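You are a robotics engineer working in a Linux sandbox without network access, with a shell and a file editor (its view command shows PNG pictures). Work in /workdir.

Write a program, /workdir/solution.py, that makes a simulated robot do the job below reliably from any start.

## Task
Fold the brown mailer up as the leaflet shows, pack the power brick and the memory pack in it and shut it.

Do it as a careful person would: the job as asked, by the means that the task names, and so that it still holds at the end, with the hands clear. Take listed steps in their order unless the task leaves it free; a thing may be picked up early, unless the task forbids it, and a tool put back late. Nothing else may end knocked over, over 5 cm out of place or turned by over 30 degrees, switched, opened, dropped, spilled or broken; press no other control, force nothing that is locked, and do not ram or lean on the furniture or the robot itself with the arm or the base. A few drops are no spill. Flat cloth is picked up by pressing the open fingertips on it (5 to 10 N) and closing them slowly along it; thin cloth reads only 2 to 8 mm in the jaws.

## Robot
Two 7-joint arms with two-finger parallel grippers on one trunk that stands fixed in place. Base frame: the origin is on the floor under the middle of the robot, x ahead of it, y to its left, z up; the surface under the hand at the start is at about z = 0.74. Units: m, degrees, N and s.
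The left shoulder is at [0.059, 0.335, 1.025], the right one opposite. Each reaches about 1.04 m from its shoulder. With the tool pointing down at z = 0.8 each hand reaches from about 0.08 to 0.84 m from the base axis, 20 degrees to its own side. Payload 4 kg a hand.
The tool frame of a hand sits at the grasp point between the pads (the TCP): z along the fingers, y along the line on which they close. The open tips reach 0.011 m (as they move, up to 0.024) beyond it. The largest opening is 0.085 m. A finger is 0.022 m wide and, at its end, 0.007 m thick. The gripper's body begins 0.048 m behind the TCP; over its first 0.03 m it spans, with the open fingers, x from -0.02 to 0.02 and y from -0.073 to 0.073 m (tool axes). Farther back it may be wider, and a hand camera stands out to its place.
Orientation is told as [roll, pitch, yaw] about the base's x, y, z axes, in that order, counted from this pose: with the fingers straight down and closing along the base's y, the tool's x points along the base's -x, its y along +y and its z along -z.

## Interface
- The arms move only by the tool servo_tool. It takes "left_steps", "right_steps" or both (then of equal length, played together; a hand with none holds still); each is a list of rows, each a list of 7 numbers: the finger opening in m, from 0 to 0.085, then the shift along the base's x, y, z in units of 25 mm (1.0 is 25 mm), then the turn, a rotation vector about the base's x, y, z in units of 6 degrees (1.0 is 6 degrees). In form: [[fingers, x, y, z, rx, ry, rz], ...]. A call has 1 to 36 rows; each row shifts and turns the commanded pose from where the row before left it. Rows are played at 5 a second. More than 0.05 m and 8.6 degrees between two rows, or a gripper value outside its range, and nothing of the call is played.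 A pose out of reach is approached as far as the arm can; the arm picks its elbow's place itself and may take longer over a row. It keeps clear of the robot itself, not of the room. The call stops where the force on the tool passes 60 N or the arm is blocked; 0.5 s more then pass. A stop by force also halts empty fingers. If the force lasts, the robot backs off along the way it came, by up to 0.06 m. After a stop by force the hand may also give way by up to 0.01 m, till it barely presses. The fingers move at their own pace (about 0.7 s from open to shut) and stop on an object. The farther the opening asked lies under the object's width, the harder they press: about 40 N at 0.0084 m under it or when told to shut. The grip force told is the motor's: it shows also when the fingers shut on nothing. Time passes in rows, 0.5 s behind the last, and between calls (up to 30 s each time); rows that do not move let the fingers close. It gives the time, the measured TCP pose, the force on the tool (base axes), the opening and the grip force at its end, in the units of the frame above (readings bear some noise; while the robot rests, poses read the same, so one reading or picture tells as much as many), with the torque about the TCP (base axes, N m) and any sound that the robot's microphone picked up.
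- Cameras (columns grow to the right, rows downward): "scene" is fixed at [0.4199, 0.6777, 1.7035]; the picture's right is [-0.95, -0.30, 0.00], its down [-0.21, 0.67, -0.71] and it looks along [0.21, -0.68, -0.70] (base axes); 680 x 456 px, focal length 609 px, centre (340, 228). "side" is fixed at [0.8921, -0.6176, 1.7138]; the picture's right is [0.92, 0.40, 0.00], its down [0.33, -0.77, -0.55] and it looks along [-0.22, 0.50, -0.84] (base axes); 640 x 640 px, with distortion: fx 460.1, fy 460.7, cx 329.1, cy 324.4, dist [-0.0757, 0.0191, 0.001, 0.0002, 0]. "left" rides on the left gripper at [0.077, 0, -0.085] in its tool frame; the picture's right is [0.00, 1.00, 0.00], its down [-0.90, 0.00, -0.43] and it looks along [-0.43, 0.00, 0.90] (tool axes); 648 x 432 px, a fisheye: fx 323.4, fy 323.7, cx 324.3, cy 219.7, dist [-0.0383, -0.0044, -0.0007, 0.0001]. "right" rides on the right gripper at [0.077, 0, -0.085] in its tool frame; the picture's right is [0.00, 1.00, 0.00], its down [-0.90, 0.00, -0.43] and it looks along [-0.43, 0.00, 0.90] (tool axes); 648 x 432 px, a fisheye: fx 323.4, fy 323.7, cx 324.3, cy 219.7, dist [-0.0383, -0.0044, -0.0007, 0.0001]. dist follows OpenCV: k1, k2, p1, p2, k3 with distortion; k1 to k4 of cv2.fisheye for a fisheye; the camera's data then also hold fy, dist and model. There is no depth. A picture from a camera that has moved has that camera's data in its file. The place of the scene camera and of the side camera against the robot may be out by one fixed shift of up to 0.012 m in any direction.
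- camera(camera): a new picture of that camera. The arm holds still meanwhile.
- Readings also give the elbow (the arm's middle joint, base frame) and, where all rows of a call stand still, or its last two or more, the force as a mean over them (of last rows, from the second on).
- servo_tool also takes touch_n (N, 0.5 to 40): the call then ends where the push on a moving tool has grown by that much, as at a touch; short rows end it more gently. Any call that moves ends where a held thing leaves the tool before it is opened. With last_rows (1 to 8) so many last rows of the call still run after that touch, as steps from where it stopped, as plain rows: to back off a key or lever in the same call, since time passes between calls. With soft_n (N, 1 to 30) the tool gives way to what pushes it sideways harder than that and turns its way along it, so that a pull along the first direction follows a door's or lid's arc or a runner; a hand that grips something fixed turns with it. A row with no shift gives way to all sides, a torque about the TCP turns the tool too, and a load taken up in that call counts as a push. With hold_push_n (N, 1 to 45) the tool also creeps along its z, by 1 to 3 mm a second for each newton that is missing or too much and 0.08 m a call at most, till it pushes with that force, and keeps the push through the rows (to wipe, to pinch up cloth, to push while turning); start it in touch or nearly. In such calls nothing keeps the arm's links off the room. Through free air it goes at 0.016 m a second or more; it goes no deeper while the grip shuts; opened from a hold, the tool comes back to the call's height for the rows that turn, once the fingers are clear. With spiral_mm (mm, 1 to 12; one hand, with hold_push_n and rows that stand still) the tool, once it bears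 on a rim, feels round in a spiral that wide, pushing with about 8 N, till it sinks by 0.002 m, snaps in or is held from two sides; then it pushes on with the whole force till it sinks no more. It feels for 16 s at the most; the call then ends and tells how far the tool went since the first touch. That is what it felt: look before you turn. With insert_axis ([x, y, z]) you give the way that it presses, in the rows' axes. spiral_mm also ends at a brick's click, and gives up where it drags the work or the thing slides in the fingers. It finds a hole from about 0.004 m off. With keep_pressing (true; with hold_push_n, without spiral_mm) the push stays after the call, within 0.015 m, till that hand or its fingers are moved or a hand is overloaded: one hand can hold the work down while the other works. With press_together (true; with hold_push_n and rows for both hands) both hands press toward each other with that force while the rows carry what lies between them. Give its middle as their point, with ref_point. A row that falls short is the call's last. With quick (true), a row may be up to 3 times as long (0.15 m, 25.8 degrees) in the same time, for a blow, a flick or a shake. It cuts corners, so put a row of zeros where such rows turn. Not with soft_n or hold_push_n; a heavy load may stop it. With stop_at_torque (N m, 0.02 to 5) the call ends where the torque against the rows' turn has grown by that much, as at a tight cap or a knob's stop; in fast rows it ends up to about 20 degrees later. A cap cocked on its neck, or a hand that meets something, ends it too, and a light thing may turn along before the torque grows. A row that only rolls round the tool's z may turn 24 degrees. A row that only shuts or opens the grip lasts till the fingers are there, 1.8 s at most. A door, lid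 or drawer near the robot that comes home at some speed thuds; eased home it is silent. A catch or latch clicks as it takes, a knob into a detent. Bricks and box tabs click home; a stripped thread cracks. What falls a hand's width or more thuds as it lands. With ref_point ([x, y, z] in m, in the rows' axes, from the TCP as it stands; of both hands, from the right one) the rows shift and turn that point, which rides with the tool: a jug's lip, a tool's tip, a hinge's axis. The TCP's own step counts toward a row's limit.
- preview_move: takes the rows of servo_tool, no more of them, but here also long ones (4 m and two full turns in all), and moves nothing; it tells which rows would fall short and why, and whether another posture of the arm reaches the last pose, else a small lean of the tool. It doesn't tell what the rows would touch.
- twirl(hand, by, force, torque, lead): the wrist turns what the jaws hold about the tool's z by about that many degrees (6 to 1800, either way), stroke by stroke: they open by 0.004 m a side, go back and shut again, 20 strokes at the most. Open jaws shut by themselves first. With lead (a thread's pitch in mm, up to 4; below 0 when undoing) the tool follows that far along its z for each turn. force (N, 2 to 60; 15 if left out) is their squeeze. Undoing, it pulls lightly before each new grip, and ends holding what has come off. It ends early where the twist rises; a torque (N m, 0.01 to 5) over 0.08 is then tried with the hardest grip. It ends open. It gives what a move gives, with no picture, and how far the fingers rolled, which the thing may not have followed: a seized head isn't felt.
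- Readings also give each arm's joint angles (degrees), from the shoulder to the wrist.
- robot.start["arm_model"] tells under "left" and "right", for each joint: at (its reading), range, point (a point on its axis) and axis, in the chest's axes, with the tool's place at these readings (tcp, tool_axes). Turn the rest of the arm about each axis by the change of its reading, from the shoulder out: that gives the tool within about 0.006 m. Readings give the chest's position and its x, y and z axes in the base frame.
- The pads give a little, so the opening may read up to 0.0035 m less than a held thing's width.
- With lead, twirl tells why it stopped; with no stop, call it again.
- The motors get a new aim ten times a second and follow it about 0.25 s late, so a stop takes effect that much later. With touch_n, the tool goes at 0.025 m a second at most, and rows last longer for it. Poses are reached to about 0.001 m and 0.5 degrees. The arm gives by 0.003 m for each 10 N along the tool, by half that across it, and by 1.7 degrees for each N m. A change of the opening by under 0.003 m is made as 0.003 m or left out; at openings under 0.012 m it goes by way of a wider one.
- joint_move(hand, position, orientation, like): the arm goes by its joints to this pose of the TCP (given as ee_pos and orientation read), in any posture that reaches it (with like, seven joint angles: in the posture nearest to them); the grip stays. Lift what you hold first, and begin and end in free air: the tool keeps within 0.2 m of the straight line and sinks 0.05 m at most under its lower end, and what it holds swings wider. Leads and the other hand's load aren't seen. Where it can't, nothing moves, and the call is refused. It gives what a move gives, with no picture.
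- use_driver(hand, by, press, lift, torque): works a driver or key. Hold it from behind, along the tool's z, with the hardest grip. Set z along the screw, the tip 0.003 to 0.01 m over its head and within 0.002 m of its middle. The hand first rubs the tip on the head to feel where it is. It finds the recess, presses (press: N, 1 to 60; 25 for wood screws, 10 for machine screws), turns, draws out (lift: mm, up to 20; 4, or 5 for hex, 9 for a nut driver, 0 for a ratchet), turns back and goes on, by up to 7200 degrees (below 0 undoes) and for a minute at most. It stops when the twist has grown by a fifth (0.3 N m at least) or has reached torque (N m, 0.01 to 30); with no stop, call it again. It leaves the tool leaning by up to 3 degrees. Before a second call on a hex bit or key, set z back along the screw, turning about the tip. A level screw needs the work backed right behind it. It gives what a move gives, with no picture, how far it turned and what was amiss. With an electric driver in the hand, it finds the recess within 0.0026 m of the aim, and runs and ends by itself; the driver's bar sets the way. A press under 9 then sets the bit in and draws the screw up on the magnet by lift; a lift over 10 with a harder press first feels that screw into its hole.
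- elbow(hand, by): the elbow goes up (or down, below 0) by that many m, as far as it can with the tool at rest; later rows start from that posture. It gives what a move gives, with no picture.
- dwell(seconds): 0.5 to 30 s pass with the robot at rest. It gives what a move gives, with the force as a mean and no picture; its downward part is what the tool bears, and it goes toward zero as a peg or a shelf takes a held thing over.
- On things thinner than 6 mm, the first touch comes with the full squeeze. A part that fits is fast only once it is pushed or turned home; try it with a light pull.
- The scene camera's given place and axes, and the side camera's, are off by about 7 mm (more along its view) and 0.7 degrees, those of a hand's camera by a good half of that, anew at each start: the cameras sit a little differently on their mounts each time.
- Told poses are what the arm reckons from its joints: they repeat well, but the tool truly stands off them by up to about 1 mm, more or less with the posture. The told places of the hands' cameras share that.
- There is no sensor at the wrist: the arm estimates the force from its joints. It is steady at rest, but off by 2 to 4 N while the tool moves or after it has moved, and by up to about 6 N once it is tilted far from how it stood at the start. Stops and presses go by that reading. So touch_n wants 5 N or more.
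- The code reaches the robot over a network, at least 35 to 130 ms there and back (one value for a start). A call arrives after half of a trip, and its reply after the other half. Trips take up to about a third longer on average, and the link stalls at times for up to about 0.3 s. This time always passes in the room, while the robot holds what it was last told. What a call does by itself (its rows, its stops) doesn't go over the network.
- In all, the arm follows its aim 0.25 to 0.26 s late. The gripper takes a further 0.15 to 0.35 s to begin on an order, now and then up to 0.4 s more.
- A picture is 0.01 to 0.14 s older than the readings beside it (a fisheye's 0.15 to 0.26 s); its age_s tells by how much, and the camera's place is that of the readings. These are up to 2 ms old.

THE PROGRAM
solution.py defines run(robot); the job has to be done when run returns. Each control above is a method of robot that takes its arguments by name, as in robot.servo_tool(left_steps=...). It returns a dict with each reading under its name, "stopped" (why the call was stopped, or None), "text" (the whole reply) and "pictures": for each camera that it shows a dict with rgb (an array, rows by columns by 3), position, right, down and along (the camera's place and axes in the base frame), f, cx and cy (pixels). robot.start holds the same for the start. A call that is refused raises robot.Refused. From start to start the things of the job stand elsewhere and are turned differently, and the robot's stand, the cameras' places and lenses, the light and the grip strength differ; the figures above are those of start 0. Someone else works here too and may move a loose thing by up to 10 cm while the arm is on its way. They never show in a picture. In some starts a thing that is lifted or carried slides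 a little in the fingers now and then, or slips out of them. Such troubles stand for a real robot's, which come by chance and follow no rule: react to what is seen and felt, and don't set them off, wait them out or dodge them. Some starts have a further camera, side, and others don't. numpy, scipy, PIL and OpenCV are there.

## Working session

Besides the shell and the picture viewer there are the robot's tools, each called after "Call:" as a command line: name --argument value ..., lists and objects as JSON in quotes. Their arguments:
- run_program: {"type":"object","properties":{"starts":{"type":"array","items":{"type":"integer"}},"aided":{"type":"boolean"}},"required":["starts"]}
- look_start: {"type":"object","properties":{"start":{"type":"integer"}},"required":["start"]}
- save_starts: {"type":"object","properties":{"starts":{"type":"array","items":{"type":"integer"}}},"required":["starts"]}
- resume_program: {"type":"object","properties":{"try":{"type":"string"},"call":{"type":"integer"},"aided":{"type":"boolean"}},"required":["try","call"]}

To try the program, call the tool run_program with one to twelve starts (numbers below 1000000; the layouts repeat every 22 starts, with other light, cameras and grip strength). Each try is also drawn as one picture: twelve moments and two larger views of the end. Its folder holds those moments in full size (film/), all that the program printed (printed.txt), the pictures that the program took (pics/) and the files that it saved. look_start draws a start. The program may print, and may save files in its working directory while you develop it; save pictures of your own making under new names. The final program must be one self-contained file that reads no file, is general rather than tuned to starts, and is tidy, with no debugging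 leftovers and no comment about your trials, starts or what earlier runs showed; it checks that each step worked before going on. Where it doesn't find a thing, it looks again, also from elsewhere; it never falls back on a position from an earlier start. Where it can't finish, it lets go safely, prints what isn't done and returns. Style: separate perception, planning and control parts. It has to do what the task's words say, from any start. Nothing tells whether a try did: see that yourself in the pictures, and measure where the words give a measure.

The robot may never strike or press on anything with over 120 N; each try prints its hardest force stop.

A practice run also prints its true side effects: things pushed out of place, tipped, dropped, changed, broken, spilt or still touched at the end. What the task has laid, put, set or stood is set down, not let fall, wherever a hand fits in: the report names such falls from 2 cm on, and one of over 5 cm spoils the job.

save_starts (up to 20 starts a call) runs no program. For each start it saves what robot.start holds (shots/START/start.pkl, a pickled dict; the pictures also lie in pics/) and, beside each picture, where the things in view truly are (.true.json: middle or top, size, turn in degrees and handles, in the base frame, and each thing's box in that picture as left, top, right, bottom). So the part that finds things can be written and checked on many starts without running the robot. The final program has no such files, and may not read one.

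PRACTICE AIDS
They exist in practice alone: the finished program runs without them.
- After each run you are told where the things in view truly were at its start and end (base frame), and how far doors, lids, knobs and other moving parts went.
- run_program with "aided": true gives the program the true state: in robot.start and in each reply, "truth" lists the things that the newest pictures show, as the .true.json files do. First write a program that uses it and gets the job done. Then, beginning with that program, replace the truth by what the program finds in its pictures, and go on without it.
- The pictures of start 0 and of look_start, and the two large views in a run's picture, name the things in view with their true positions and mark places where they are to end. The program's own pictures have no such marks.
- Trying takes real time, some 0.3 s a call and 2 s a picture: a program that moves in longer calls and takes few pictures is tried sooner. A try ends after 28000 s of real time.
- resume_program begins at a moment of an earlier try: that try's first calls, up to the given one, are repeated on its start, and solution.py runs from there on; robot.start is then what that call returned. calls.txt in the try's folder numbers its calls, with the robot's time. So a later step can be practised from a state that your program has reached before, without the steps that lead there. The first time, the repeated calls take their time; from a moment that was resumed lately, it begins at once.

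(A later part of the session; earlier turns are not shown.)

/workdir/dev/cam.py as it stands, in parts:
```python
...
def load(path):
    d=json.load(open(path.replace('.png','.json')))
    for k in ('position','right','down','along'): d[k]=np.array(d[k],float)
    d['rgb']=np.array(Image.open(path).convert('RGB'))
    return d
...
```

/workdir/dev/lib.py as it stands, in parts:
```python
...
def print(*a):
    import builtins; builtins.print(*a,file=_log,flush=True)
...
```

```bash
cd /workdir && cat dev/lib.py dev/model.py dev/fake.py dev/cam.py dev/mont.py dev/kin.py dev/last.sh; cat solution.py
```

```text
"""Development helpers (experiments only)."""
import numpy as np, pickle, json, os
from scipy.spatial.transform import Rotation as Rot
R0=np.diag([-1.,1.,-1.])
HANDS=('left','right')
def rpy(r,p,y): return Rot.from_euler('xyz',[r,p,y],degrees=True).as_matrix()@R0
def to_rpy(R): return Rot.from_matrix(R@R0).as_euler('xyz',degrees=True)
def rot(axis,deg):
    a=np.asarray(axis,float); return Rot.from_rotvec(a/np.linalg.norm(a)*deg,degrees=True).as_matrix()
def tip(g): return 0.011+np.sqrt(0.0575**2-(0.037-(0.0427-g/2))**2)-0.044
class Chain:
    def __init__(s,m,chest):
        s.at=np.radians(m['at']); s.rng=np.radians(m['range']); s.pt=np.array(m['point'])+chest; s.ax=np.array(m['axis']); s.ax/=np.linalg.norm(s.ax,axis=1)[:,None]
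        s.tcp=np.array(m['tcp'])+chest; s.R=np.array(m['tool_axes']).T
    def fk(s,q,full=False):
        R=np.eye(3); t=np.zeros(3); P=[];A=[]
        for i in range(7):
            a=s.ax[i]; d=q[i]-s.at[i]; K=np.array([[0,-a[2],a[1]],[a[2],0,-a[0]],[-a[1],a[0],0]])
            Ri=np.eye(3)+np.sin(d)*K+(1-np.cos(d))*K@K
            P.append(R@s.pt[i]+t); A.append(R@a)
            t=R@(s.pt[i]-Ri@s.pt[i])+t; R=R@Ri
        p=R@s.tcp+t
        return (p,R@s.R,np.array(P),np.array(A))
    def ik(s,p,R,q0,it=60):
        q=np.array(q0,float)
        for _ in range(it):
            pp,RR,P,A=s.fk(q)
            e=np.r_[p-pp,0.3*Rot.from_matrix(R@RR.T).as_rotvec()]
            if np.linalg.norm(e)<1e-4: break
            J=np.vstack([np.cross(A,pp-P).T,0.3*A.T])
            w=np.ones(7)
            for _ in range(3):
                dq=w*((J*w).T@np.linalg.solve((J*w)@(J*w).T+1e-4*np.eye(6),e))
                bad=((q+dq>s.rng[:,1])&(dq>0)|(q+dq<s.rng[:,0])&(dq<0))&(w>0.01)
                if not bad.any(): break
                w[bad]=0.0
            q=np.clip(q+dq*min(1,0.3/(np.abs(dq).max()+1e-9)),s.rng[:,0],s.rng[:,1])
        return q,np.linalg.norm(e)
_log=open('log.txt','w') if '/runs/' in os.getcwd() else None
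def print(*a):
    import builtins; builtins.print(*a,file=_log,flush=True)
class Rig:
    def __init__(s,robot):
        s.strict=True; s.r=robot; s.last=robot.start; s.n=0
        if 'left_ee_pos' not in s.last: s.last=robot.dwell(seconds=0.5)
        s.cmd={}; s.g={}
        for h in HANDS: s.sync(h); s.g[h]=min(0.085,max(0.0,s.last[h+'_gripper_width']))
        s.truth={}; s.upd(s.last)
    def upd(s,r):
        for t in r.get('truth',[]) or []: s.truth[t['name'].replace('brown mailer ','')]=dict(t,n=s.n)
    def meas(s,h): return np.array(s.last[h+'_ee_pos']),rpy(*s.last[h+'_orientation'])
    def sync(s,h): s.cmd[h]=s.meas(h)
    def force(s,h): return np.array(s.last[h+'_contact_force'])
    def note(s,r,tag=''):
        s.n+=1; s.upd(r)
        if 'left_ee_pos' in r:
            s.last=r
            if _log:
                with open('joints.jsonl','a') as f: f.write(json.dumps({k:r[k] for k in r if k=='t' or k.split('_',1)[-1] in ('ee_pos','orientation','joint angles','elbow')})+'\n')
        known=('mean force','still pressing','ee_pos','orientation','contact_force','torque','gripper_','joint angles','elbow','chest','t:')
        for l in r['text'].split('\n'):
            if not any(k in l.split(':')[0]+':' for k in known) and 'allow a turn' not in l and l not in('taken',''): print('   !',tag,l[:110] if 'stopped' in l else l[:250])
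        return r
    def move(s,left=None,right=None,v=0.03,w=7,hold=0,**kw):
        """left/right: lists of (p,R,g) way points (equal length if both)."""
        r=s._move(left,right,v,w,hold,**kw)
        if r['stopped'] and 'held thing left' in r['stopped']: r=s._move(left and left[-1:],right and right[-1:],v,w,hold,**kw)
        return r
    def _move(s,left,right,v,w,hold,**kw):
        paths={h:p for h,p in (('left',left),('right',right)) if p}
        rows={h:[] for h in paths}; cur={h:(*s.cmd[h],s.g[h]) for h in paths}
        for i in range(max(map(len,paths.values()))):
            seg={}
            for h,P in paths.items():
                p,R,g=P[min(i,len(P)-1)]
                p=cur[h][0] if p is None else np.array(p,float); R=cur[h][1] if R is None else R; g=cur[h][2] if g is None else g
                seg[h]=(p-cur[h][0],Rot.from_matrix(R@cur[h][1].T).as_rotvec(degrees=True),g); cur[h]=(p,R,g)
            n=int(max(max(1,np.ceil(np.linalg.norm(d)/v-1e-6),np.ceil(np.linalg.norm(a)/w-1e-6)) for d,a,g in seg.values()))
            for h,(d,a,g) in seg.items(): rows[h]+=[[float(g),*map(float,d/n/0.025),*map(float,a/n/6)]]*n
        for h in paths: rows[h]+=[[float(cur[h][2]),0,0,0,0,0,0]]*hold
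        N=len(next(iter(rows.values())))
        for a in range(0,N,36):
            r=s.note(s.r.servo_tool(**{h+'_steps':rows[h][a:a+36] for h in rows},**kw))
            short=any('out of reach' in k for k in r)
            if short and s.strict: raise RuntimeError('short')
            if r['stopped'] or short: break
        for h in paths:
            s.g[h]=cur[h][2]
            if r['stopped'] or short or 'hold_push_n' in kw or 'soft_n' in kw: s.sync(h)
            else: s.cmd[h]=cur[h][:2]
        return r
    def jmove(s,h,p,R,like=None):
        kw={} if like is None else {'like':[float(x) for x in like]}
        r=s.note(s.r.joint_move(hand=h,position=[float(x) for x in p],orientation=[float(x) for x in to_rpy(R)],**kw)); s.cmd[h]=(np.array(p),R); return r
    def dwell(s,t): return s.note(s.r.dwell(seconds=t))
    def pic(s,*cams):
        out=[s.note(s.r.camera(camera=c))['pictures'][c] for c in cams]
        return out
    def angles(s,fresh=4):
        ab=lambda n:''.join(w[0] for w in n.split()).upper() if ' ' in n else n
        return ' '.join(f"{ab(n)}={t['now']:.0f}" for n,t in sorted(s.truth.items()) if 'now' in t and t['n']>s.n-fresh)
    def frame(s):
        m=s.truth['brown mailer']; c=np.array(m['centre'],float); c[2]=0.74
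        return c,rot([0,0,1],m['yaw'])
    def show(s,tag,F=None,hands=HANDS,only=None):
        o=f"[{s.n}] {s.last['t']:.0f}s {tag}:"
        J=lambda v,k=1:','.join(f'{x:.{k}f}' for x in v)
        for h in hands:
            p,R=s.meas(h); f=s.force(h)
            if F is not None: p=F[1].T@(p-F[0]); f=F[1].T@f
            o+=f" {h[0].upper()}({J(p*1000)}) f({J(f,0)}) g{s.last[h+'_gripper_width']*1000:.0f}"
        m=s.truth.get('brown mailer')
        ab=lambda n:''.join(w[0] for w in n.split()).upper() if ' ' in n else n
        a=' '.join(f"{ab(n)}={t['now']:.0f}" for n,t in sorted(s.truth.items()) if 'now' in t and t['n']==s.n and abs(t['now'])>1.5)
        if m and F is not None: o+=f" M({J(F[1].T@(np.array(m['centre'])-F[0])*1000,0)};{m['yaw']:.0f},{m.get('tilt')})"
        print(o,a)

PIV={'right inner wall':(178.3,0),'right wall top':(171.3,0),'right outer wall':(103.3,0),'front wall':(0,-61.4),'back wall':(0,61.4),'left outer wall':(-103.3,0),'brown mailer':(0,0)}
class Box:
    """Box frame in mm."""
    def __init__(s,x,y,yaw,z=0.74): s.c=np.array([x,y,z]); s.yaw=yaw; s.R=rot([0,0,1],yaw)
    def __getitem__(s,i): return (s.c,s.R)[i]
    def W(s,*p): return s.c+s.R@np.array(p,float).ravel()/1000
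    def att(s,head,lean=0,toward=None):
        t=np.radians(head if toward is None else toward)
        return s.R@rot([-np.sin(t),np.cos(t),0],lean)@rot([0,0,1],head+180)@R0
def true_box(g):
    m=g.truth['brown mailer']; A=[(0,0)];B=[m['centre'][:2]]
    for n,p in PIV.items():
        t=g.truth.get(n)
        if t and 'pivot' in t and t['n']==m['n'] and abs(p[0])<110: A.append(p);B.append(t['pivot'][:2])
    A=np.array(A)/1000;B=np.array(B); yaw=m['yaw']
    if len(A)>=4:
        a=A-A.mean(0);b=B-B.mean(0); y2=np.degrees(np.arctan2(np.sum(a[:,0]*b[:,1]-a[:,1]*b[:,0]),np.sum(a*b)))
        yaw+=np.clip((y2-yaw+180)%360-180,-0.5,0.5)
    c=B.mean(0)-rot([0,0,1],yaw)[:2,:2]@A.mean(0)
    return Box(c[0],c[1],yaw)
def exact(g,h,p,R,w=None,tol=0.0007):
    g.move(**{h:[(p,R,w)]},hold=1)
    for _ in range(2):
        e=g.meas(h)[0]-p; a=np.degrees(np.linalg.norm(Rot.from_matrix(g.meas(h)[1]@R.T).as_rotvec()))
        if np.linalg.norm(e)<tol and a<0.7: break
        g.sync(h); g.move(**{h:[(p,R,w)]},hold=1)
T=0.0242
def tp(p,R,off=(0,0)): return p-R@np.array([off[0]/1000,off[1]/1000,T])
def low(R,hx=11,hy=7): return abs(R[2,0])*hx+abs(R[2,1])*hy
def press(g,h,F,xy,R,fz=25,z0=3,want=(0,0),verbose=True):
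    """closed tip on the card, sideways force nulled"""
    p=tp(F.W(xy[0],xy[1],z0+low(R)),R)
    exact(g,h,p+[0,0,0.004],R,0.0); f0=g.force(h)
    p=p-[0,0,0.006]; g.move(**{h:[(p,R,None)]},v=0.004,hold=2)
    for i in range(3):
        f=g.force(h)-f0
        d=np.r_[(f[:2]-F.R[:2,:2]@np.array(want))/2.0,-(fz-f[2])/1.8]/1000
        if verbose: print('  press',np.round(F.R.T@f,1),np.round(F.R.T@(g.cmd[h][0]-g.meas(h)[0])*1000,1))
        p=p+d; g.move(**{h:[(p,R,None)]},v=0.004,hold=2)
    f=g.force(h)-f0
    if verbose: print('  press',np.round(F.R.T@f,1),np.round(F.R.T@(g.cmd[h][0]-g.meas(h)[0])*1000,1))
"""Mailer model (mm) and hand boxes for offline checks."""
import numpy as np
from lib import rot, tip
H=1.4
def arc(cx,cy,r,a0,a1,n=5): return [(cx+r*np.cos(a),cy+r*np.sin(a)) for a in np.radians(np.linspace(a0,a1,n))]
def mir(P): return P+[(-x,y) for x,y in P[::-1]]
PAN={'base':(None,None,None,mir([(103.3,-61.4),(103.3,61.4)])),
 'front':('base',(0,-61.4),(-1,0),mir([(0,-119.4),(7,-122.3),(10,-129.4),(100,-129.4),(100,-61.4)])),
 'back':('base',(0,61.4),(1,0),mir([(100,61.4),(100,129.5)])),
 'lid':('back',(0,129.5),(1,0),mir([(92.2,129.5),(92.2,249)])),
 'flap':('lid',(0,249),(1,0),mir([(87,249)]+arc(62,285.5,25,0,90)))}
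for s,k in ((1,'R'),(-1,'L')):
    f=lambda P,t=1:[(s*x,t*y) for x,y in P]
    ear=[(100,64.5),(154,64.5),(158.2,70),(158.2,112.5),(133.7,126),(100,128.5)]
    PAN['fear'+k]=('front',(s*100,0),(0,-s),f(ear,-1)); PAN['bear'+k]=('back',(s*100,0),(0,-s),f(ear))
    PAN['wing'+k]=('lid',(s*92.2,0),(0,-s),f([(92.2,131.5),(112,138),(122,144.5),(132,154),(141.7,168),(151,182),(151,220),(92.2,241.5)]))
    PAN['outer'+k]=('base',(s*103.3,0),(0,-s),f([(103.3,-63),(171.3,-63),(171.3,63),(103.3,63)]))
    PAN['top'+k]=('outer'+k,(s*171.3,0),(0,-s),f([(171.3,-59.6),(178.3,-59.6),(178.3,59.6),(171.3,59.6)]))
    PAN['inner'+k]=('top'+k,(s*178.3,0),(0,-s),f([(178.3,-59.6),(245.3,-56.6),(245.3,56.6),(178.3,59.6)]))
def fk(ang):
    out={}
    for n,(par,pt,ax,_) in PAN.items():
        if par is None: out[n]=(np.eye(3),np.array([0,0,H])); continue
        R,t=out[par]; Q=rot([*ax,0],ang.get(n,0)); p=np.array([*pt,0.])
        out[n]=(R@Q,R@(p-Q@p)+t)
    return out
def pt(ang,n,x,y,z=0):
    R,t=fk(ang)[n]; return R@np.array([x,y,z],float)+t
import cv2
def samples(P,d=5):
    P=np.array(P,np.float32); o=[]
    for a,b in zip(P,np.roll(P,-1,0)): o+=list(np.linspace(a,b,int(np.linalg.norm(b-a)/2.5)+2))
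    for x in np.arange(P[:,0].min(),P[:,0].max(),d):
        for y in np.arange(P[:,1].min(),P[:,1].max(),d):
            if cv2.pointPolygonTest(P,(float(x),float(y)),False)>0: o.append((x,y))
    return np.c_[np.array(o),np.zeros(len(o))]
SAM={n:samples(v[3]) for n,v in PAN.items()}
def boxes(g):
    t=tip(g/1000)*1000; h=g/2; B={}
    k=63+11*g/85; zk=-64+24*g/85
    for s in (1,-1):
        Y=lambda a,b:(min(s*a,s*b),max(s*a,s*b))
        B[f'pad{s}']=((-11,11),Y(h,h+7),(t-37,t))
        B[f'dist{s}']=((-13.5,13.5),Y(h,h+15),(t-44,t-28))
        B[f'dist2{s}']=((-13.5,13.5),Y(h,h+32),(t-57,t-44))
        B[f'link{s}']=((-20,20),Y(h*0.5,(h+32+k)/2),(zk,t-50 if t-50>zk else zk+1))
        B[f'knuck{s}']=((-20,20),Y(0,k),(-80,zk+8))
    B['palm']=((-20,20),(-30,30),(-90,-48))
    B['base']=((-37.5,37.5),(-30,30),(-150,-80));B['base2']=((-22,22),(-42,42),(-150,-80))
    B['wrist']=((-45,45),(-25,25),(-300,-130));B['wrist2']=((-25,25),(-45,45),(-300,-130));B['wrist3']=((-36,36),(-36,36),(-300,-130))
    B['cam']=((62,100),(-21,21),(-112,-80)); B['vis']=((40,78),(-46,46),(-175,-145)); B['bbox']=((-57,-37),(-20,20),(-140,-88))
    return {n:np.array(b,float) for n,b in B.items()}
def sdf(b,P):
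    q=np.abs(P-b.mean(1))-(b[:,1]-b[:,0])/2
def hpts(p,R,g):
    o=[]
    for b in boxes(g).values():
        G=np.stack(np.meshgrid(*[np.linspace(a,c,max(2,int((c-a)/12)+1)) for a,c in b]),-1).reshape(-1,3); o.append(G)
    return np.vstack(o)@R.T+p
def clear(p,R,g,ang,skip=(),lim=8):
    """p in mm, box frame. list of (dist,part,panel)"""
    K=fk(ang); out=[]; B=boxes(g)
    for n,(Q,t) in K.items():
        P=(SAM[n]@Q.T+t-p)@R
        best={}
        for k,b in B.items():
            kk=k.rstrip('-1') if k[-1]=='1' else k
            if (kk,n) in skip or (kk,'*') in skip: continue
            best[kk]=min(best.get(kk,1e9),sdf(b,P).min()-H)
        k=min(best,key=best.get)
        if best[k]<lim: out.append((round(best[k]),k,n))
    for k,b in B.items():
        if k.startswith('pad'): continue
        z=(np.stack(np.meshgrid(*b),-1).reshape(-1,3)@R.T+p)[:,2].min()
        if z<lim: out.append((round(z),k,'table'))
    return sorted(out)
def handhand(a,b):
    P=(hpts(*a)-b[0])@b[1]; return round(min(sdf(x,P).min() for x in boxes(b[2]).values()))
"""Kinematic stand-in for the robot: finds joint limits without the simulator."""
import sys,inspect; sys.path.insert(0,'/workdir/dev')
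import numpy as np, pickle
from lib import Chain,rpy,to_rpy,Rot,HANDS
class Refused(Exception): pass
class Fake:
    Refused=Refused
    def __init__(s,start=0,q=None,verbose=True):
        S=pickle.load(open(f'/workdir/shots/{start}/start.pkl','rb')); s.S=S; s.verbose=verbose
        s.ch={h:Chain(S['arm_model'][h],np.array(S['chest position'])) for h in HANDS}
        s.q={h:np.radians(S[h+'_joint angles'] if q is None else q) for h in HANDS}; s.g={h:0.0 for h in HANDS}; s.t=0; s.issues=[]
        s.start=dict(S,**s.reply())
    def reply(s,**kw):
        r={'t':s.t,'stopped':None,'text':'','pictures':{'side':None,'scene':None,'left':None,'right':None}}
        for h in HANDS:
            p,R,P,A=s.ch[h].fk(s.q[h]); r.update({h+'_ee_pos':list(p),h+'_orientation':list(to_rpy(R)),h+'_contact_force':[0,0,0],h+'_gripper_width':s.g[h],h+'_gripper_force':0,h+'_joint angles':list(np.round(np.degrees(s.q[h]),1)),h+'_elbow':list(P[3])})
        return dict(r,**kw)
    def where(s): return '<'.join(f'{f.function}:{f.lineno}' for f in inspect.stack()[2:] if f.function not in('_move','move','go','<module>','servo_tool'))
    def servo_tool(s,left_steps=None,right_steps=None,**kw):
        for h,rows in (('left',left_steps),('right',right_steps)):
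            if not rows: continue
            c=s.ch[h]; p,R=c.fk(s.q[h])[:2]; Q=[];E=[];W=[]
            for r in rows:
                assert np.linalg.norm(r[1:4])<=2.0001 and np.linalg.norm(r[4:])*6<=8.6,r
                p=p+np.array(r[1:4])*0.025; R=Rot.from_rotvec(np.array(r[4:])*6,degrees=True).as_matrix()@R
                s.q[h],e=c.ik(p,R,s.q[h],it=20); s.g[h]=r[0]; Q.append(s.q[h]); E.append(e); W.append(c.fk(s.q[h])[2])
            Q=np.array(Q); m=np.degrees(np.minimum(Q-c.rng[:,0],c.rng[:,1]-Q).min(0)); q6=np.degrees(Q[:,5]).min(); W=np.array(W)
            seg=lambda P:np.vstack([np.linspace(P[1],P[3],9),np.linspace(P[3],P[5],8),np.linspace(P[5],P[6],4)])
            A=np.vstack([seg(P) for P in W]); o='left' if h=='right' else 'right'; B=seg(s.ch[o].fk(s.q[o])[2])
            post=np.hypot(A[:,0]-0.0,A[:,1]).min(); arm=np.linalg.norm(seg(W[-1])[:,None]-B,axis=2).min(); ymax=np.abs(A[:,1]).max()
            if max(E)>0.001 or m.min()<6 or q6<12 or post<0.16 or arm<0.14 or ymax>0.52:
                s.issues.append(f"{h} err {max(E)*1000:.0f} margin {m.min():.0f}(j{m.argmin()+1}) q6 {q6:.0f} post {post:.2f} arm {arm:.2f} y {ymax:.2f} {np.round(np.degrees(Q[-1])).astype(int)} {s.where()}")
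                if s.verbose: print('  ##',s.issues[-1])
        s.t+=0.5+0.2*len(left_steps or right_steps); return s.reply()
    def joint_move(s,hand,position,orientation,like=None):
        s.q[hand],e=s.ch[hand].ik(np.array(position),rpy(*orientation),np.radians(like) if like else s.q[hand]); s.t+=5; return s.reply()
    def dwell(s,seconds): s.t+=seconds; return s.reply()
    def camera(s,camera): return s.reply()
import numpy as np, cv2, json, pickle
from PIL import Image
def load(path):
    d=json.load(open(path.replace('.png','.json')))
    for k in ('position','right','down','along'): d[k]=np.array(d[k],float)
    d['rgb']=np.array(Image.open(path).convert('RGB'))
    return d
def project(c,P):
    P=np.asarray(P,float); sh=P.shape[:-1]; P=P.reshape(-1,3)-c['position']
    x=P@c['right']; y=P@c['down']; z=P@c['along']
    f=c['f']; fy=c.get('fy',f); m=c.get('model')
    if m=='fisheye':
        r=np.hypot(x,y); th=np.arctan2(r,z); k=c['dist']
        td=th*(1+k[0]*th**2+k[1]*th**4+k[2]*th**6+k[3]*th**8)
        s=td/np.maximum(r,1e-9); u=x*s; v=y*s
    else:
        z=np.maximum(z,1e-6); u=x/z; v=y/z
        if m is not None:
            k1,k2,p1,p2,k3=c['dist']; r2=u*u+v*v; g=1+k1*r2+k2*r2**2+k3*r2**3
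            u,v=u*g+2*p1*u*v+p2*(r2+2*u*u), v*g+p1*(r2+2*v*v)+2*p2*u*v
    return np.stack([c['cx']+f*u,c['cy']+fy*v],-1).reshape(*sh,2)
def rectify(c,origin,eu,ev,nu,nv):
    U,V=np.meshgrid(np.arange(nu),np.arange(nv))
    P=np.asarray(origin)+U[...,None]*np.asarray(eu)+V[...,None]*np.asarray(ev)
    uv=project(c,P).astype(np.float32)
    return cv2.remap(c['rgb'],uv[...,0],uv[...,1],cv2.INTER_CUBIC)
import sys,glob,re
from PIL import Image
# mont.py [run] N : montage of the last N pictures
runs=sorted(glob.glob('/workdir/runs/*'),key=lambda p:int(p.split('/')[-1].split('_')[0]))
a=sys.argv[1:]
d=runs[-1]
if a and a[0].startswith('r'): d=glob.glob('/workdir/runs/%03d_*'%int(a[0][1:]))[0]; a=a[1:]
fs=sorted(glob.glob(d+'/pics/*.png'),key=lambda p:int(p.split('/')[-1].split('_')[0]))
sel=fs[-int(a[0]):] if len(a)==1 else [fs[int(i)] for i in a]
print([f.split('/')[-1] for f in sel])
if not sel: sys.exit()
n=len(sel); c=1 if n==1 else 2 if n<=4 else 3; r=(n+c-1)//c
M=Image.new('RGB',(c*648,r*440))
for i,f in enumerate(sel):
    im=Image.open(f)
    if 'side' in f or 'scene' in f:
        sys.path.insert(0,'/workdir/dev'); import cam,numpy as np,os
        cc=cam.load(f); P=[float(x) for x in os.environ.get('AT','0.6,-0.11,0.8').split(',')]
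        u,v=cam.project(cc,P); k=cc['f']/np.linalg.norm(cc['position']-P)*0.3
        im=im.crop((int(u-k),int(v-k*0.68),int(u+k),int(v+k*0.68))).resize((648,440),Image.BICUBIC)
    M.paste(im,((i%c)*648,(i//c)*440))
M.save('/workdir/view/a.png')
import sys; sys.path.insert(0,'/workdir/dev')
from ops import *; from builtins import print
S0=pickle.load(open('/workdir/shots/0/start.pkl','rb'))
CH={h:Chain(S0['arm_model'][h],np.array(S0['chest position'])) for h in HANDS}
def follow(h,q,p0,R0_,p1,R1):
    a,b=split(R0_,h),split(R1,h); n=int(max(2,np.linalg.norm(p1-p0)/0.02,np.linalg.norm(a-b)/5)); out=[]
    for t in np.linspace(0,1,n+1)[1:]:
        q,e=CH[h].ik(p0+(p1-p0)*t,join(a+(b-a)*t),q,it=15); out.append((q,e))
    return out
if __name__=='__main__':
    import json
    # how well does the plain pseudo-inverse predict the arm's choice?
    for h in HANDS:
        L=[json.loads(l) for l in open('/workdir/runs/028_start0/joints.jsonl')]
        for a,b in zip(L,L[1:]):
            qa,qb=np.array(a[h+'_joint angles']),np.array(b[h+'_joint angles'])
            if np.abs(qa-qb).max()<15: continue
            o=follow(h,np.radians(qa),np.array(a[h+'_ee_pos']),rpy(*a[h+'_orientation']),np.array(b[h+'_ee_pos']),rpy(*b[h+'_orientation']))
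            print(h,round(b['t']),np.round(qb).astype(int),np.round(np.degrees(o[-1][0])-qb).astype(int))
    for s in (1,2,3,4,5):
        d=pickle.load(open(f'/workdir/shots/{s}/start.pkl','rb')); print(d['chest position'],np.round(d['arm_model']['right']['point'][1],3),d['right_joint angles'],d['right_ee_pos'],d['left_ee_pos'])
SH={h:np.array([0.059,-0.335*SIDE[h],1.025]) for h in HANDS}
def psi(h,q):
    p,R,P,A=CH[h].fk(q); S=P[1];E=P[3];W=P[5]; a=(W-S)/np.linalg.norm(W-S); up=np.array([0,0,1.])-a*a[2]; up/=np.linalg.norm(up)
    return np.degrees(np.arctan2((E-S)@np.cross(up,a),(E-S)@up))*SIDE[h]*-1*-1
def posture(h,p,R,ps,q0=None):
    q=np.radians([20,35,20,85,-15,65,0]) if q0 is None else q0
    q,e=CH[h].ik(p,R,q)
    for i in range(80):
        d=ps-psi(h,q)
        if abs(d)<0.5: break
        pp,RR,P,A=CH[h].fk(q); J=np.vstack([np.cross(A,pp-P).T,A.T]); n=np.linalg.svd(J)[2][-1]
        g=(psi(h,q+n*1e-3)-psi(h,q))/1e-3
        q,e=CH[h].ik(p,R,q+n*np.clip(d/g,-0.1,0.1))
    return q
def simulate(h,q,path):
    p0,R0_=CH[h].fk(q)[:2]; out=[]
    for p,R,*_ in path:
        out+=follow(h,q,p0,R0_,p,R); q=out[-1][0]; p0,R0_=p,R
    Q=np.degrees([o[0] for o in out]); err=max(o[1] for o in out); rng=np.degrees(CH[h].rng)
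    m=np.minimum(Q-rng[:,0],rng[:,1]-Q).min(0)
    return f"err {err*1000:.0f} margin {m.min():.0f}(j{m.argmin()+1}) q6 {Q[:,5].min():.0f}..{Q[:,5].max():.0f} q4min {Q[:,3].min():.0f} end {np.round(Q[-1]).astype(int)} psi {psi(h,q):.0f}"
#!/bin/bash
d=$(ls -d /workdir/runs/* | sort -V | tail -1); echo $d $(date +%H:%M); cat $d/log.txt | cut -c1-260 | tail -${1:-80}
import sys; sys.path.insert(0,'/workdir/dev')
from ops import *
from lib import print
def run(robot):
    g=Rig2(robot); F=Box(0.551,0.040,-89.5)
    g.strict=False; g.show('start',F)
    finish(g,F,'right')
```

```bash
cd /workdir && ls runs | tail -5; ls runs/049_start0 runs/049_start0/pics | head -40; ls shots/0 shots/0/pics; cat shots/0/pics/000_scene.true.json | head -80
```

```text
045_start0
046_start0
047_start0
048_start0
049_start0
runs/049_start0:
calls.txt
film
film.png
joints.jsonl
log.txt
pics
printed.txt
solution.py

runs/049_start0/pics:
344_side.json
344_side.png
364_side.json
364_side.png
367_side.json
367_side.png
373_side.json
373_side.png
377_side.json
377_side.png
shots/0:
pics
start.pkl

shots/0/pics:
000_left.json
000_left.png
000_left.true.json
000_right.json
000_right.png
000_right.true.json
000_scene.json
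000_scene.png
000_scene.true.json
000_side.json
000_side.png
000_side.true.json
{"time_s": 0.0, "things": [{"name": "brown mailer", "centre": [0.594, -0.115, 0.741], "size": [0.206, 0.123, 0.003], "yaw": -87.0, "tilt": 0, "foot_top_z": [0.74, 0.743], "box": [327, 243, 409, 330]}, {"name": "power brick", "centre": [0.768, 0.203, 0.752], "size": [0.096, 0.042, 0.024], "yaw": 158.0, "tilt": 0, "foot_top_z": [0.74, 0.764], "box": [199, 364, 254, 416]}, {"name": "brown mailer inside", "top": [0.598, -0.114, 0.743], "size": [0.162, 0.096], "yaw": -87.0}, {"name": "memory pack", "centre": [0.815, -0.488, 0.749], "size": [0.09, 0.052, 0.018], "yaw": 138.0, "tilt": 0, "foot_top_z": [0.74, 0.758], "box": [308, 138, 343, 169]}, {"name": "brown mailer right inner wall", "centre": [0.604, -0.326, 0.741], "handles": [[0.605, -0.352, 0.741]], "moves": "turns", "axis": [-1.0, -0.04, 0.0], "pivot": [0.602, -0.293, 0.741], "now": 0.0, "shut_open": [90.0, 0.0], "box": [362, 201, 417, 229]}, {"name": "brown mailer right wall top", "centre": [0.602, -0.289, 0.741], "moves": "turns", "axis": [-1.0, -0.04, 0.0], "pivot": [0.602, -0.286, 0.741], "now": 0.0, "shut_open": [90.0, 0.0], "box": [362, 220, 413, 231]}, {"name": "brown mailer right front ear", "centre": [0.506, -0.246, 0.741], "handles": [[0.511, -0.268, 0.741]], "moves": "turns", "axis": [-1.0, -0.04, 0.0], "pivot": [0.503, -0.219, 0.741], "now": -0.0, "shut_open": [90.0, 0.0], "box": [410, 237, 440, 260]}, {"name": "brown mailer right outer wall", "centre": [0.6, -0.252, 0.741], "moves": "turns", "axis": [-1.0, -0.04, 0.0], "pivot": [0.599, -0.218, 0.741], "now": 0.0, "shut_open": [90.0, 0.0], "box": [353, 221, 415, 253]}, {"name": "brown mailer right back ear", "centre": [0.694, -0.238, 0.741], "handles": [[0.691, -0.26, 0.741]], "moves":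 "turns", "axis": [-1.0, -0.04, 0.0], "pivot": [0.695, -0.21, 0.741], "now": 0.0, "shut_open": [90.0, 0.0], "box": [324, 222, 357, 243]}, {"name": "brown mailer front wall", "centre": [0.499, -0.119, 0.741], "moves": "turns", "axis": [-0.04, 1.0, 0.0], "pivot": [0.533, -0.117, 0.741], "now": 0.0, "shut_open": [90.0, 0.0], "box": [390, 255, 440, 337]}, {"name": "brown mailer right lid wing", "centre": [0.789, -0.223, 0.741], "handles": [[0.803, -0.248, 0.741]], "moves": "turns", "axis": [-1.0, -0.04, 0.0], "pivot": [0.786, -0.198, 0.741], "now": 0.0, "shut_open": [90.0, 0.0], "box": [273, 215, 321, 240]}]}
```

View /workdir/start0/pics/000_side.png

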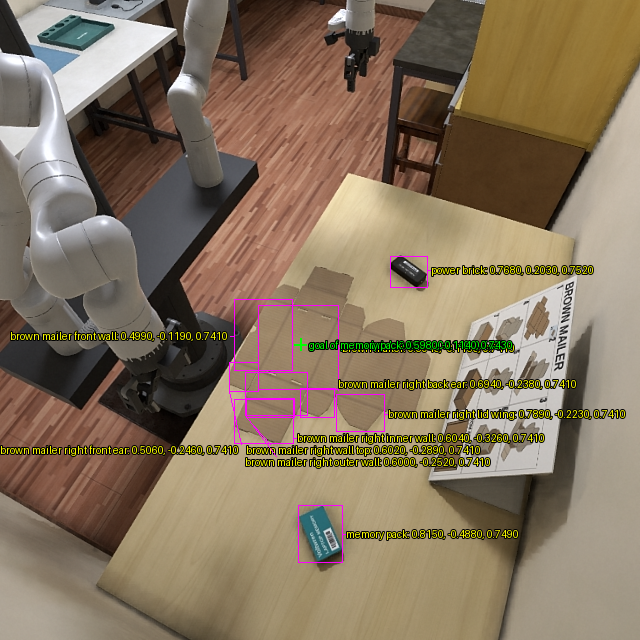

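```bash
cd /workdir && cat > dev/sheet.py <<'E'
import sys
from PIL import Image, ImageDraw
cam=sys.argv[1]; ids=[int(a) for a in sys.argv[2:]]
W,H=400,268
c=4; r=(len(ids)+c-1)//c
M=Image.new('RGB',(c*W,r*H))
for k,i in enumerate(ids):
    try: im=Image.open(f'/workdir/shots/{i}/pics/000_{cam}.png').convert('RGB').resize((W,H),Image.LANCZOS)
    except FileNotFoundError: continue
    ImageDraw.Draw(im).text((3,3),str(i),fill=(255,255,0))
    M.paste(im,((k%c)*W,(k//c)*H))
M.save('/workdir/view/a.png')
E
python dev/sheet.py scene $(seq 0 19); python - <<'E'
import pickle
S=pickle.load(open('/workdir/shots/1/start.pkl','rb'))
print(S.keys()); print(S['text'][:1500])
import os
print([i for i in range(40) if not os.path.exists(f'/workdir/shots/{i}/pics/000_side.png')])
E
```

```text
dict_keys(['stopped', 'text', 't', 'left_ee_pos', 'left_orientation', 'left_contact_force', 'left_torque', 'left_gripper_width', 'left_gripper_force', 'left_joint angles', 'left_elbow', 'right_ee_pos', 'right_orientation', 'right_contact_force', 'right_torque', 'right_gripper_width', 'right_gripper_force', 'right_joint angles', 'right_elbow', 'chest position', 'chest axes', 'pictures', 'arm_model'])
t: 0.0
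left_ee_pos: [0.5052, 0.2002, 0.9886]
left_orientation: [0.0, -0.1, 0.0]
left_contact_force: [0.0, 0.0, 0.0]
left_torque: [0.0, 0.0, 0.0]
left_gripper_width: 0.0851
left_gripper_force: 0.0
left_joint angles: [-10.7, 29.9, -42.7, 86.0, 20.9, 72.2, 145.5]
left_elbow: [0.2608, 0.3749, 1.3919]
right_ee_pos: [0.2902, -0.5903, 1.0431]
right_orientation: [0.0, 0.0, 0.0]
right_contact_force: [0.0, 0.0, 0.0]
right_torque: [0.0, 0.0, 0.0]
right_gripper_width: 0.0851
right_gripper_force: 0.1
right_joint angles: [-52.0, 6.5, -3.7, 100.2, 0.4, 73.3, -131.8]
right_elbow: [0.0852, -0.3699, 1.443]
chest position: [-0.0, -0.0002, 1.0248]
chest axes: [[1.0, -0.0002, 0.0], [0.0002, 1.0, 0.0], [0.0, 0.0, 1.0]]
[]
```

View /workdir/view/a.png

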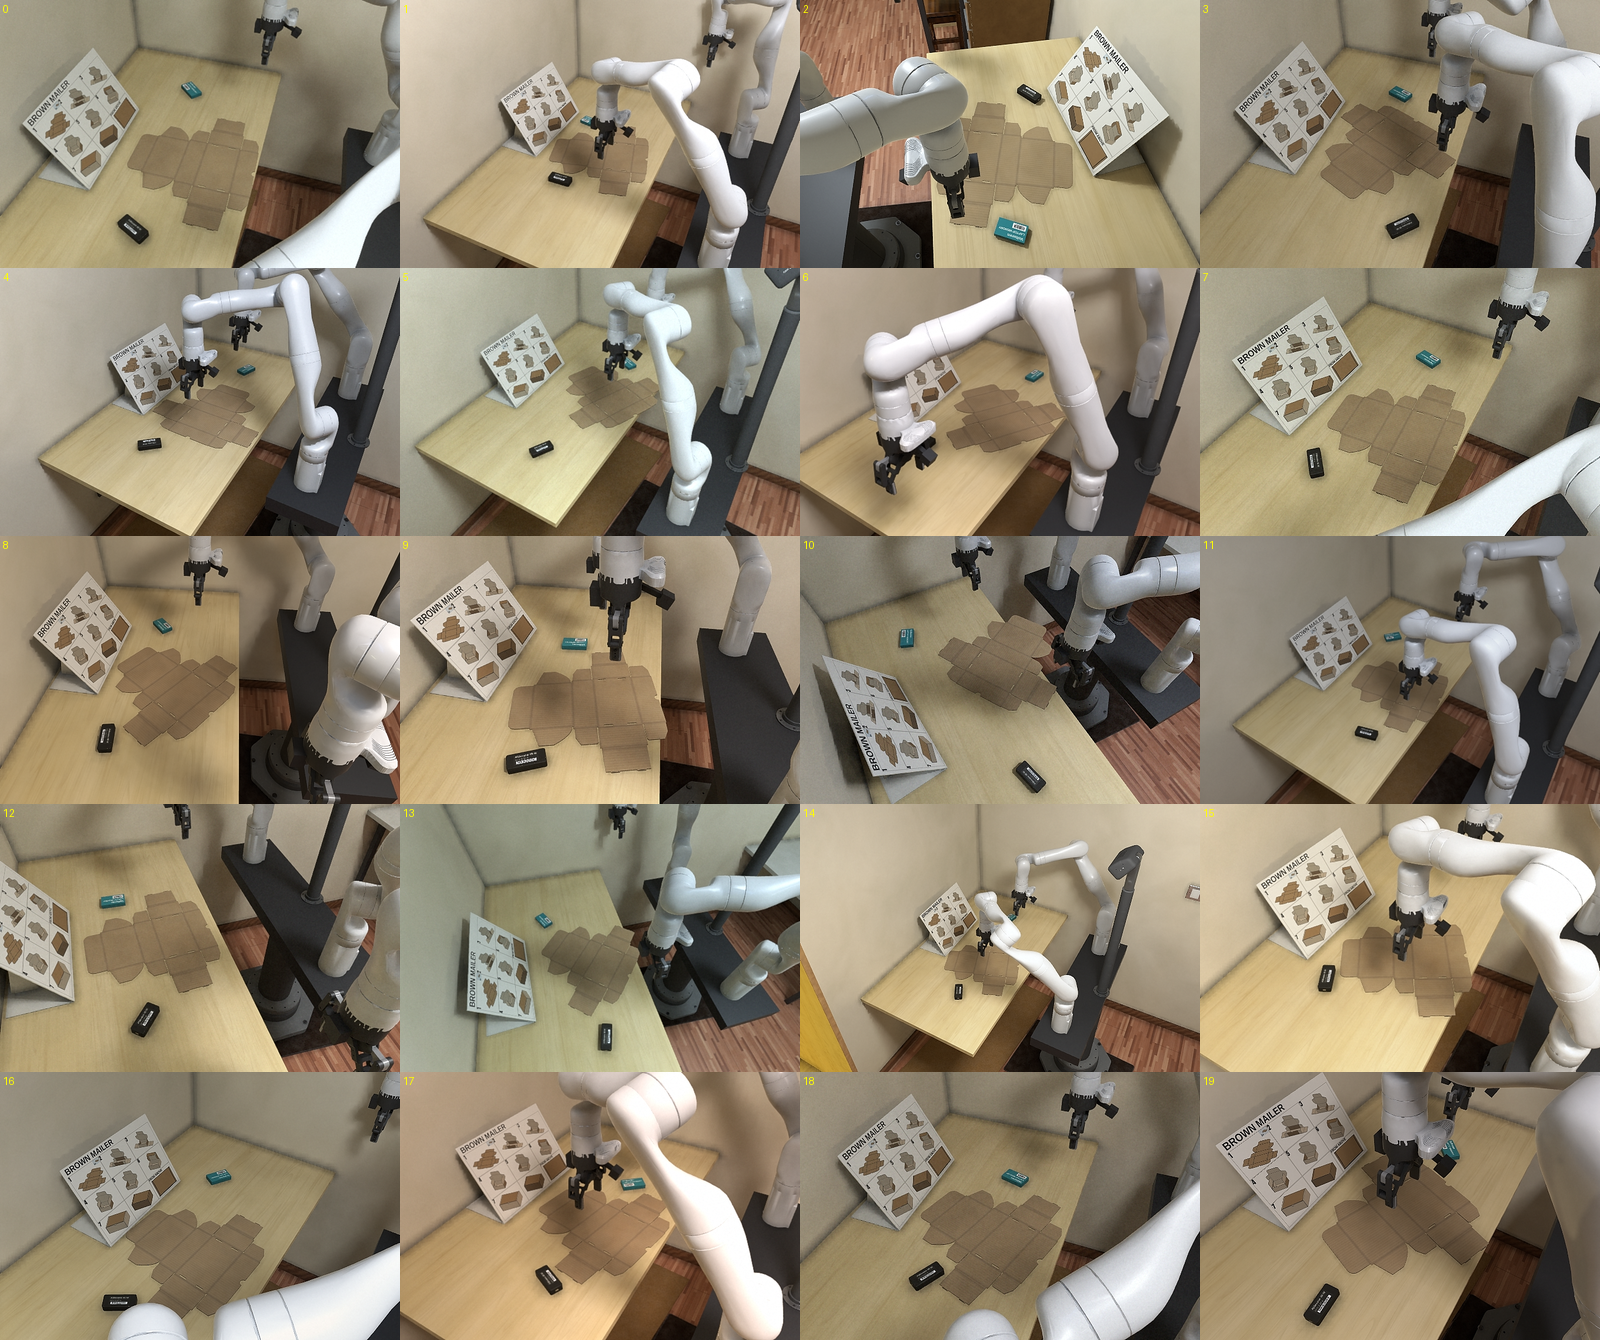

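```bash
cd /workdir && python - <<'E'
import pickle, json, numpy as np
S=pickle.load(open('/workdir/shots/1/start.pkl','rb'))
print(S['arm_model']['right']['range'])
for i in range(22):
    T={}
    for c in ('scene','side','left','right'):
        for t in json.load(open(f'shots/{i}/pics/000_{c}.true.json'))['things']: T[t['name']]=t
    S=pickle.load(open(f'/workdir/shots/{i}/start.pkl','rb'))
    f=lambda n:(np.round(np.array(T[n]['centre'][:2])*1000).astype(int).tolist(),T[n]['yaw']) if n in T else None
    print(i,f('brown mailer'),f('power brick'),f('memory pack'),np.round(S['left_ee_pos'],2),np.round(S['right_ee_pos'],2))
print(sorted(T))
E
grep -h "stopped\|out of reach" runs/04*/log.txt | sort | uniq -c | sort -rn | head -8; head -5 runs/049_start0/calls.txt; cat runs/049_start0/printed.txt | head -20
```

```text
[[-175.0, 175.0], [-126.0, 126.0], [-175.0, 175.0], [2.0, 145.0], [-175.0, 175.0], [-117.0, 117.0], [-175.0, 175.0]]
0 ([594, -115], -87.0) ([768, 203], 158.0) ([815, -488], 138.0) [0.46 0.59 1.02] [ 0.51 -0.41  1.03]
1 ([550, -66], -75.0) ([713, 189], -178.0) ([787, -255], 170.0) [0.51 0.2  0.99] [ 0.29 -0.59  1.04]
2 ([588, 89], -107.0) ([812, 339], 128.0) ([640, -186], 153.0) [0.36 0.7  1.02] [ 0.52 -0.17  1.02]
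3 ([614, -220], -21.0) ([456, 141], 47.0) ([679, -468], -20.0) [0.38 0.01 1.05] [ 0.53 -0.43  1.03]
4 ([569, 202], 179.0) ([679, 453], 41.0) ([586, -292], 71.0) [0.51 0.36 1.02] [ 0.54 -0.08  1.01]
5 ([536, -106], -113.0) ([656, 335], -118.0) ([634, -407], 152.0) [0.45 0.09 1.06] [ 0.47 -0.28  1.07]
6 ([483, 45], -122.0) ([698, 312], 180.0) ([569, -351], 84.0) [0.39 0.67 1.02] [ 0.43 -0.16  1.07]
7 ([597, -17], -84.0) ([829, 240], 134.0) ([737, -381], -16.0) [0.42 0.64 1.02] [ 0.43 -0.16  1.08]
8 ([560, 138], -127.0) ([789, 353], 98.0) ([716, -258], -50.0) [0.27 0.61 1.08] [ 0.53 -0.11  1.01]
9 ([446, -4], -76.0) ([637, 251], -157.0) ([629, -267], 5.0) [0.43 0.16 1.06] [ 0.51 -0.2   0.98]
10 ([574, -13], 121.0) ([668, 404], -75.0) ([831, -333], 69.0) [0.48 0.25 1.02] [ 0.54 -0.28  0.98]
11 ([599, 21], -81.0) ([644, 355], -165.0) ([923, -275], -131.0) [0.48 0.25 1.02] [ 0.5  -0.22  1.06]
12 ([523, 40], -88.0) ([686, 352], -131.0) ([709, -197], -4.0) [0.37 0.68 1.04] [ 0.44 -0.13  1.05]
13 ([566, 66], -131.0) ([646, 382], -108.0) ([813, -275], -63.0) [0.47 0.27 1.05] [ 0.33 -0.55  1.04]
14 ([557, 87], -69.0) ([634, 390], -59.0) ([699, -349], 80.0) [0.53 0.25 1.  ] [ 0.53 -0.14  1.01]
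15 ([519, 91], -60.0) ([772, 350], -64.0) ([740, -161], 113.0) [0.49 0.31 1.02] [ 0.51 -0.18  0.99]
16 ([599, 3], -94.0) ([735, 278], -146.0) ([802, -390], 58.0) [0.32 0.56 1.07] [ 0.3  -0.58  1.03]
17 ([517, 4], -100.0) ([593, 294], -24.0) ([592, -272], -140.0) [0.51 0.18 1.01] [ 0.51 -0.18  0.97]
18 ([581, 81], -106.0) ([745, 293], -119.0) ([661, -227], -15.0) [0.37 0.69 0.99] [ 0.44 -0.13  1.04]
19 ([557, 24], -20.0) ([594, 449], -85.0) ([584, -245], 134.0) [0.48 0.25 1.05] [ 0.53 -0.12  1.  ]
20 ([601, -11], -99.0) ([654, 311], 150.0) ([761, -362], -40.0) [0.49 0.24 1.06] [ 0.43 -0.16  1.08]
21 ([496, 19], -93.0) ([784, 239], 166.0) ([706, -375], 33.0) [0.49 0.23 1.01] [ 0.5  -0.21  1.02]
['brown mailer', 'brown mailer inside', 'brown mailer left back ear', 'brown mailer left front ear', 'brown mailer left inner wall', 'brown mailer left lid wing', 'brown mailer left outer wall', 'brown mailer left wall top', 'brown mailer right back ear', 'brown mailer right front ear', 'brown mailer right inner wall', 'brown mailer right lid wing', 'brown mailer right outer wall', 'brown mailer right wall top', 'memory pack', 'power brick']
      4    !  stopped in row 3 (right hand): the held thing left the tool; the commanded pose is now the measured one
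      1    !  stopped in row 4 (right hand): the held thing left the tool; the commanded pose is now the measured one
      1    !  stopped in row 2 (left hand): the held thing left the tool; the commanded pose is now the measured one
      1    !  right hand out of reach, approached as far as the arm can: row 29 (row 29: joint 4 at its end (1 is at the shoulder); short by 0.011 m and 0.0 degrees)
1 6.8 s servo_tool
2 9.0 s servo_tool
3 12.8 s servo_tool
4 15.5 s servo_tool
5 16.7 s servo_tool
```

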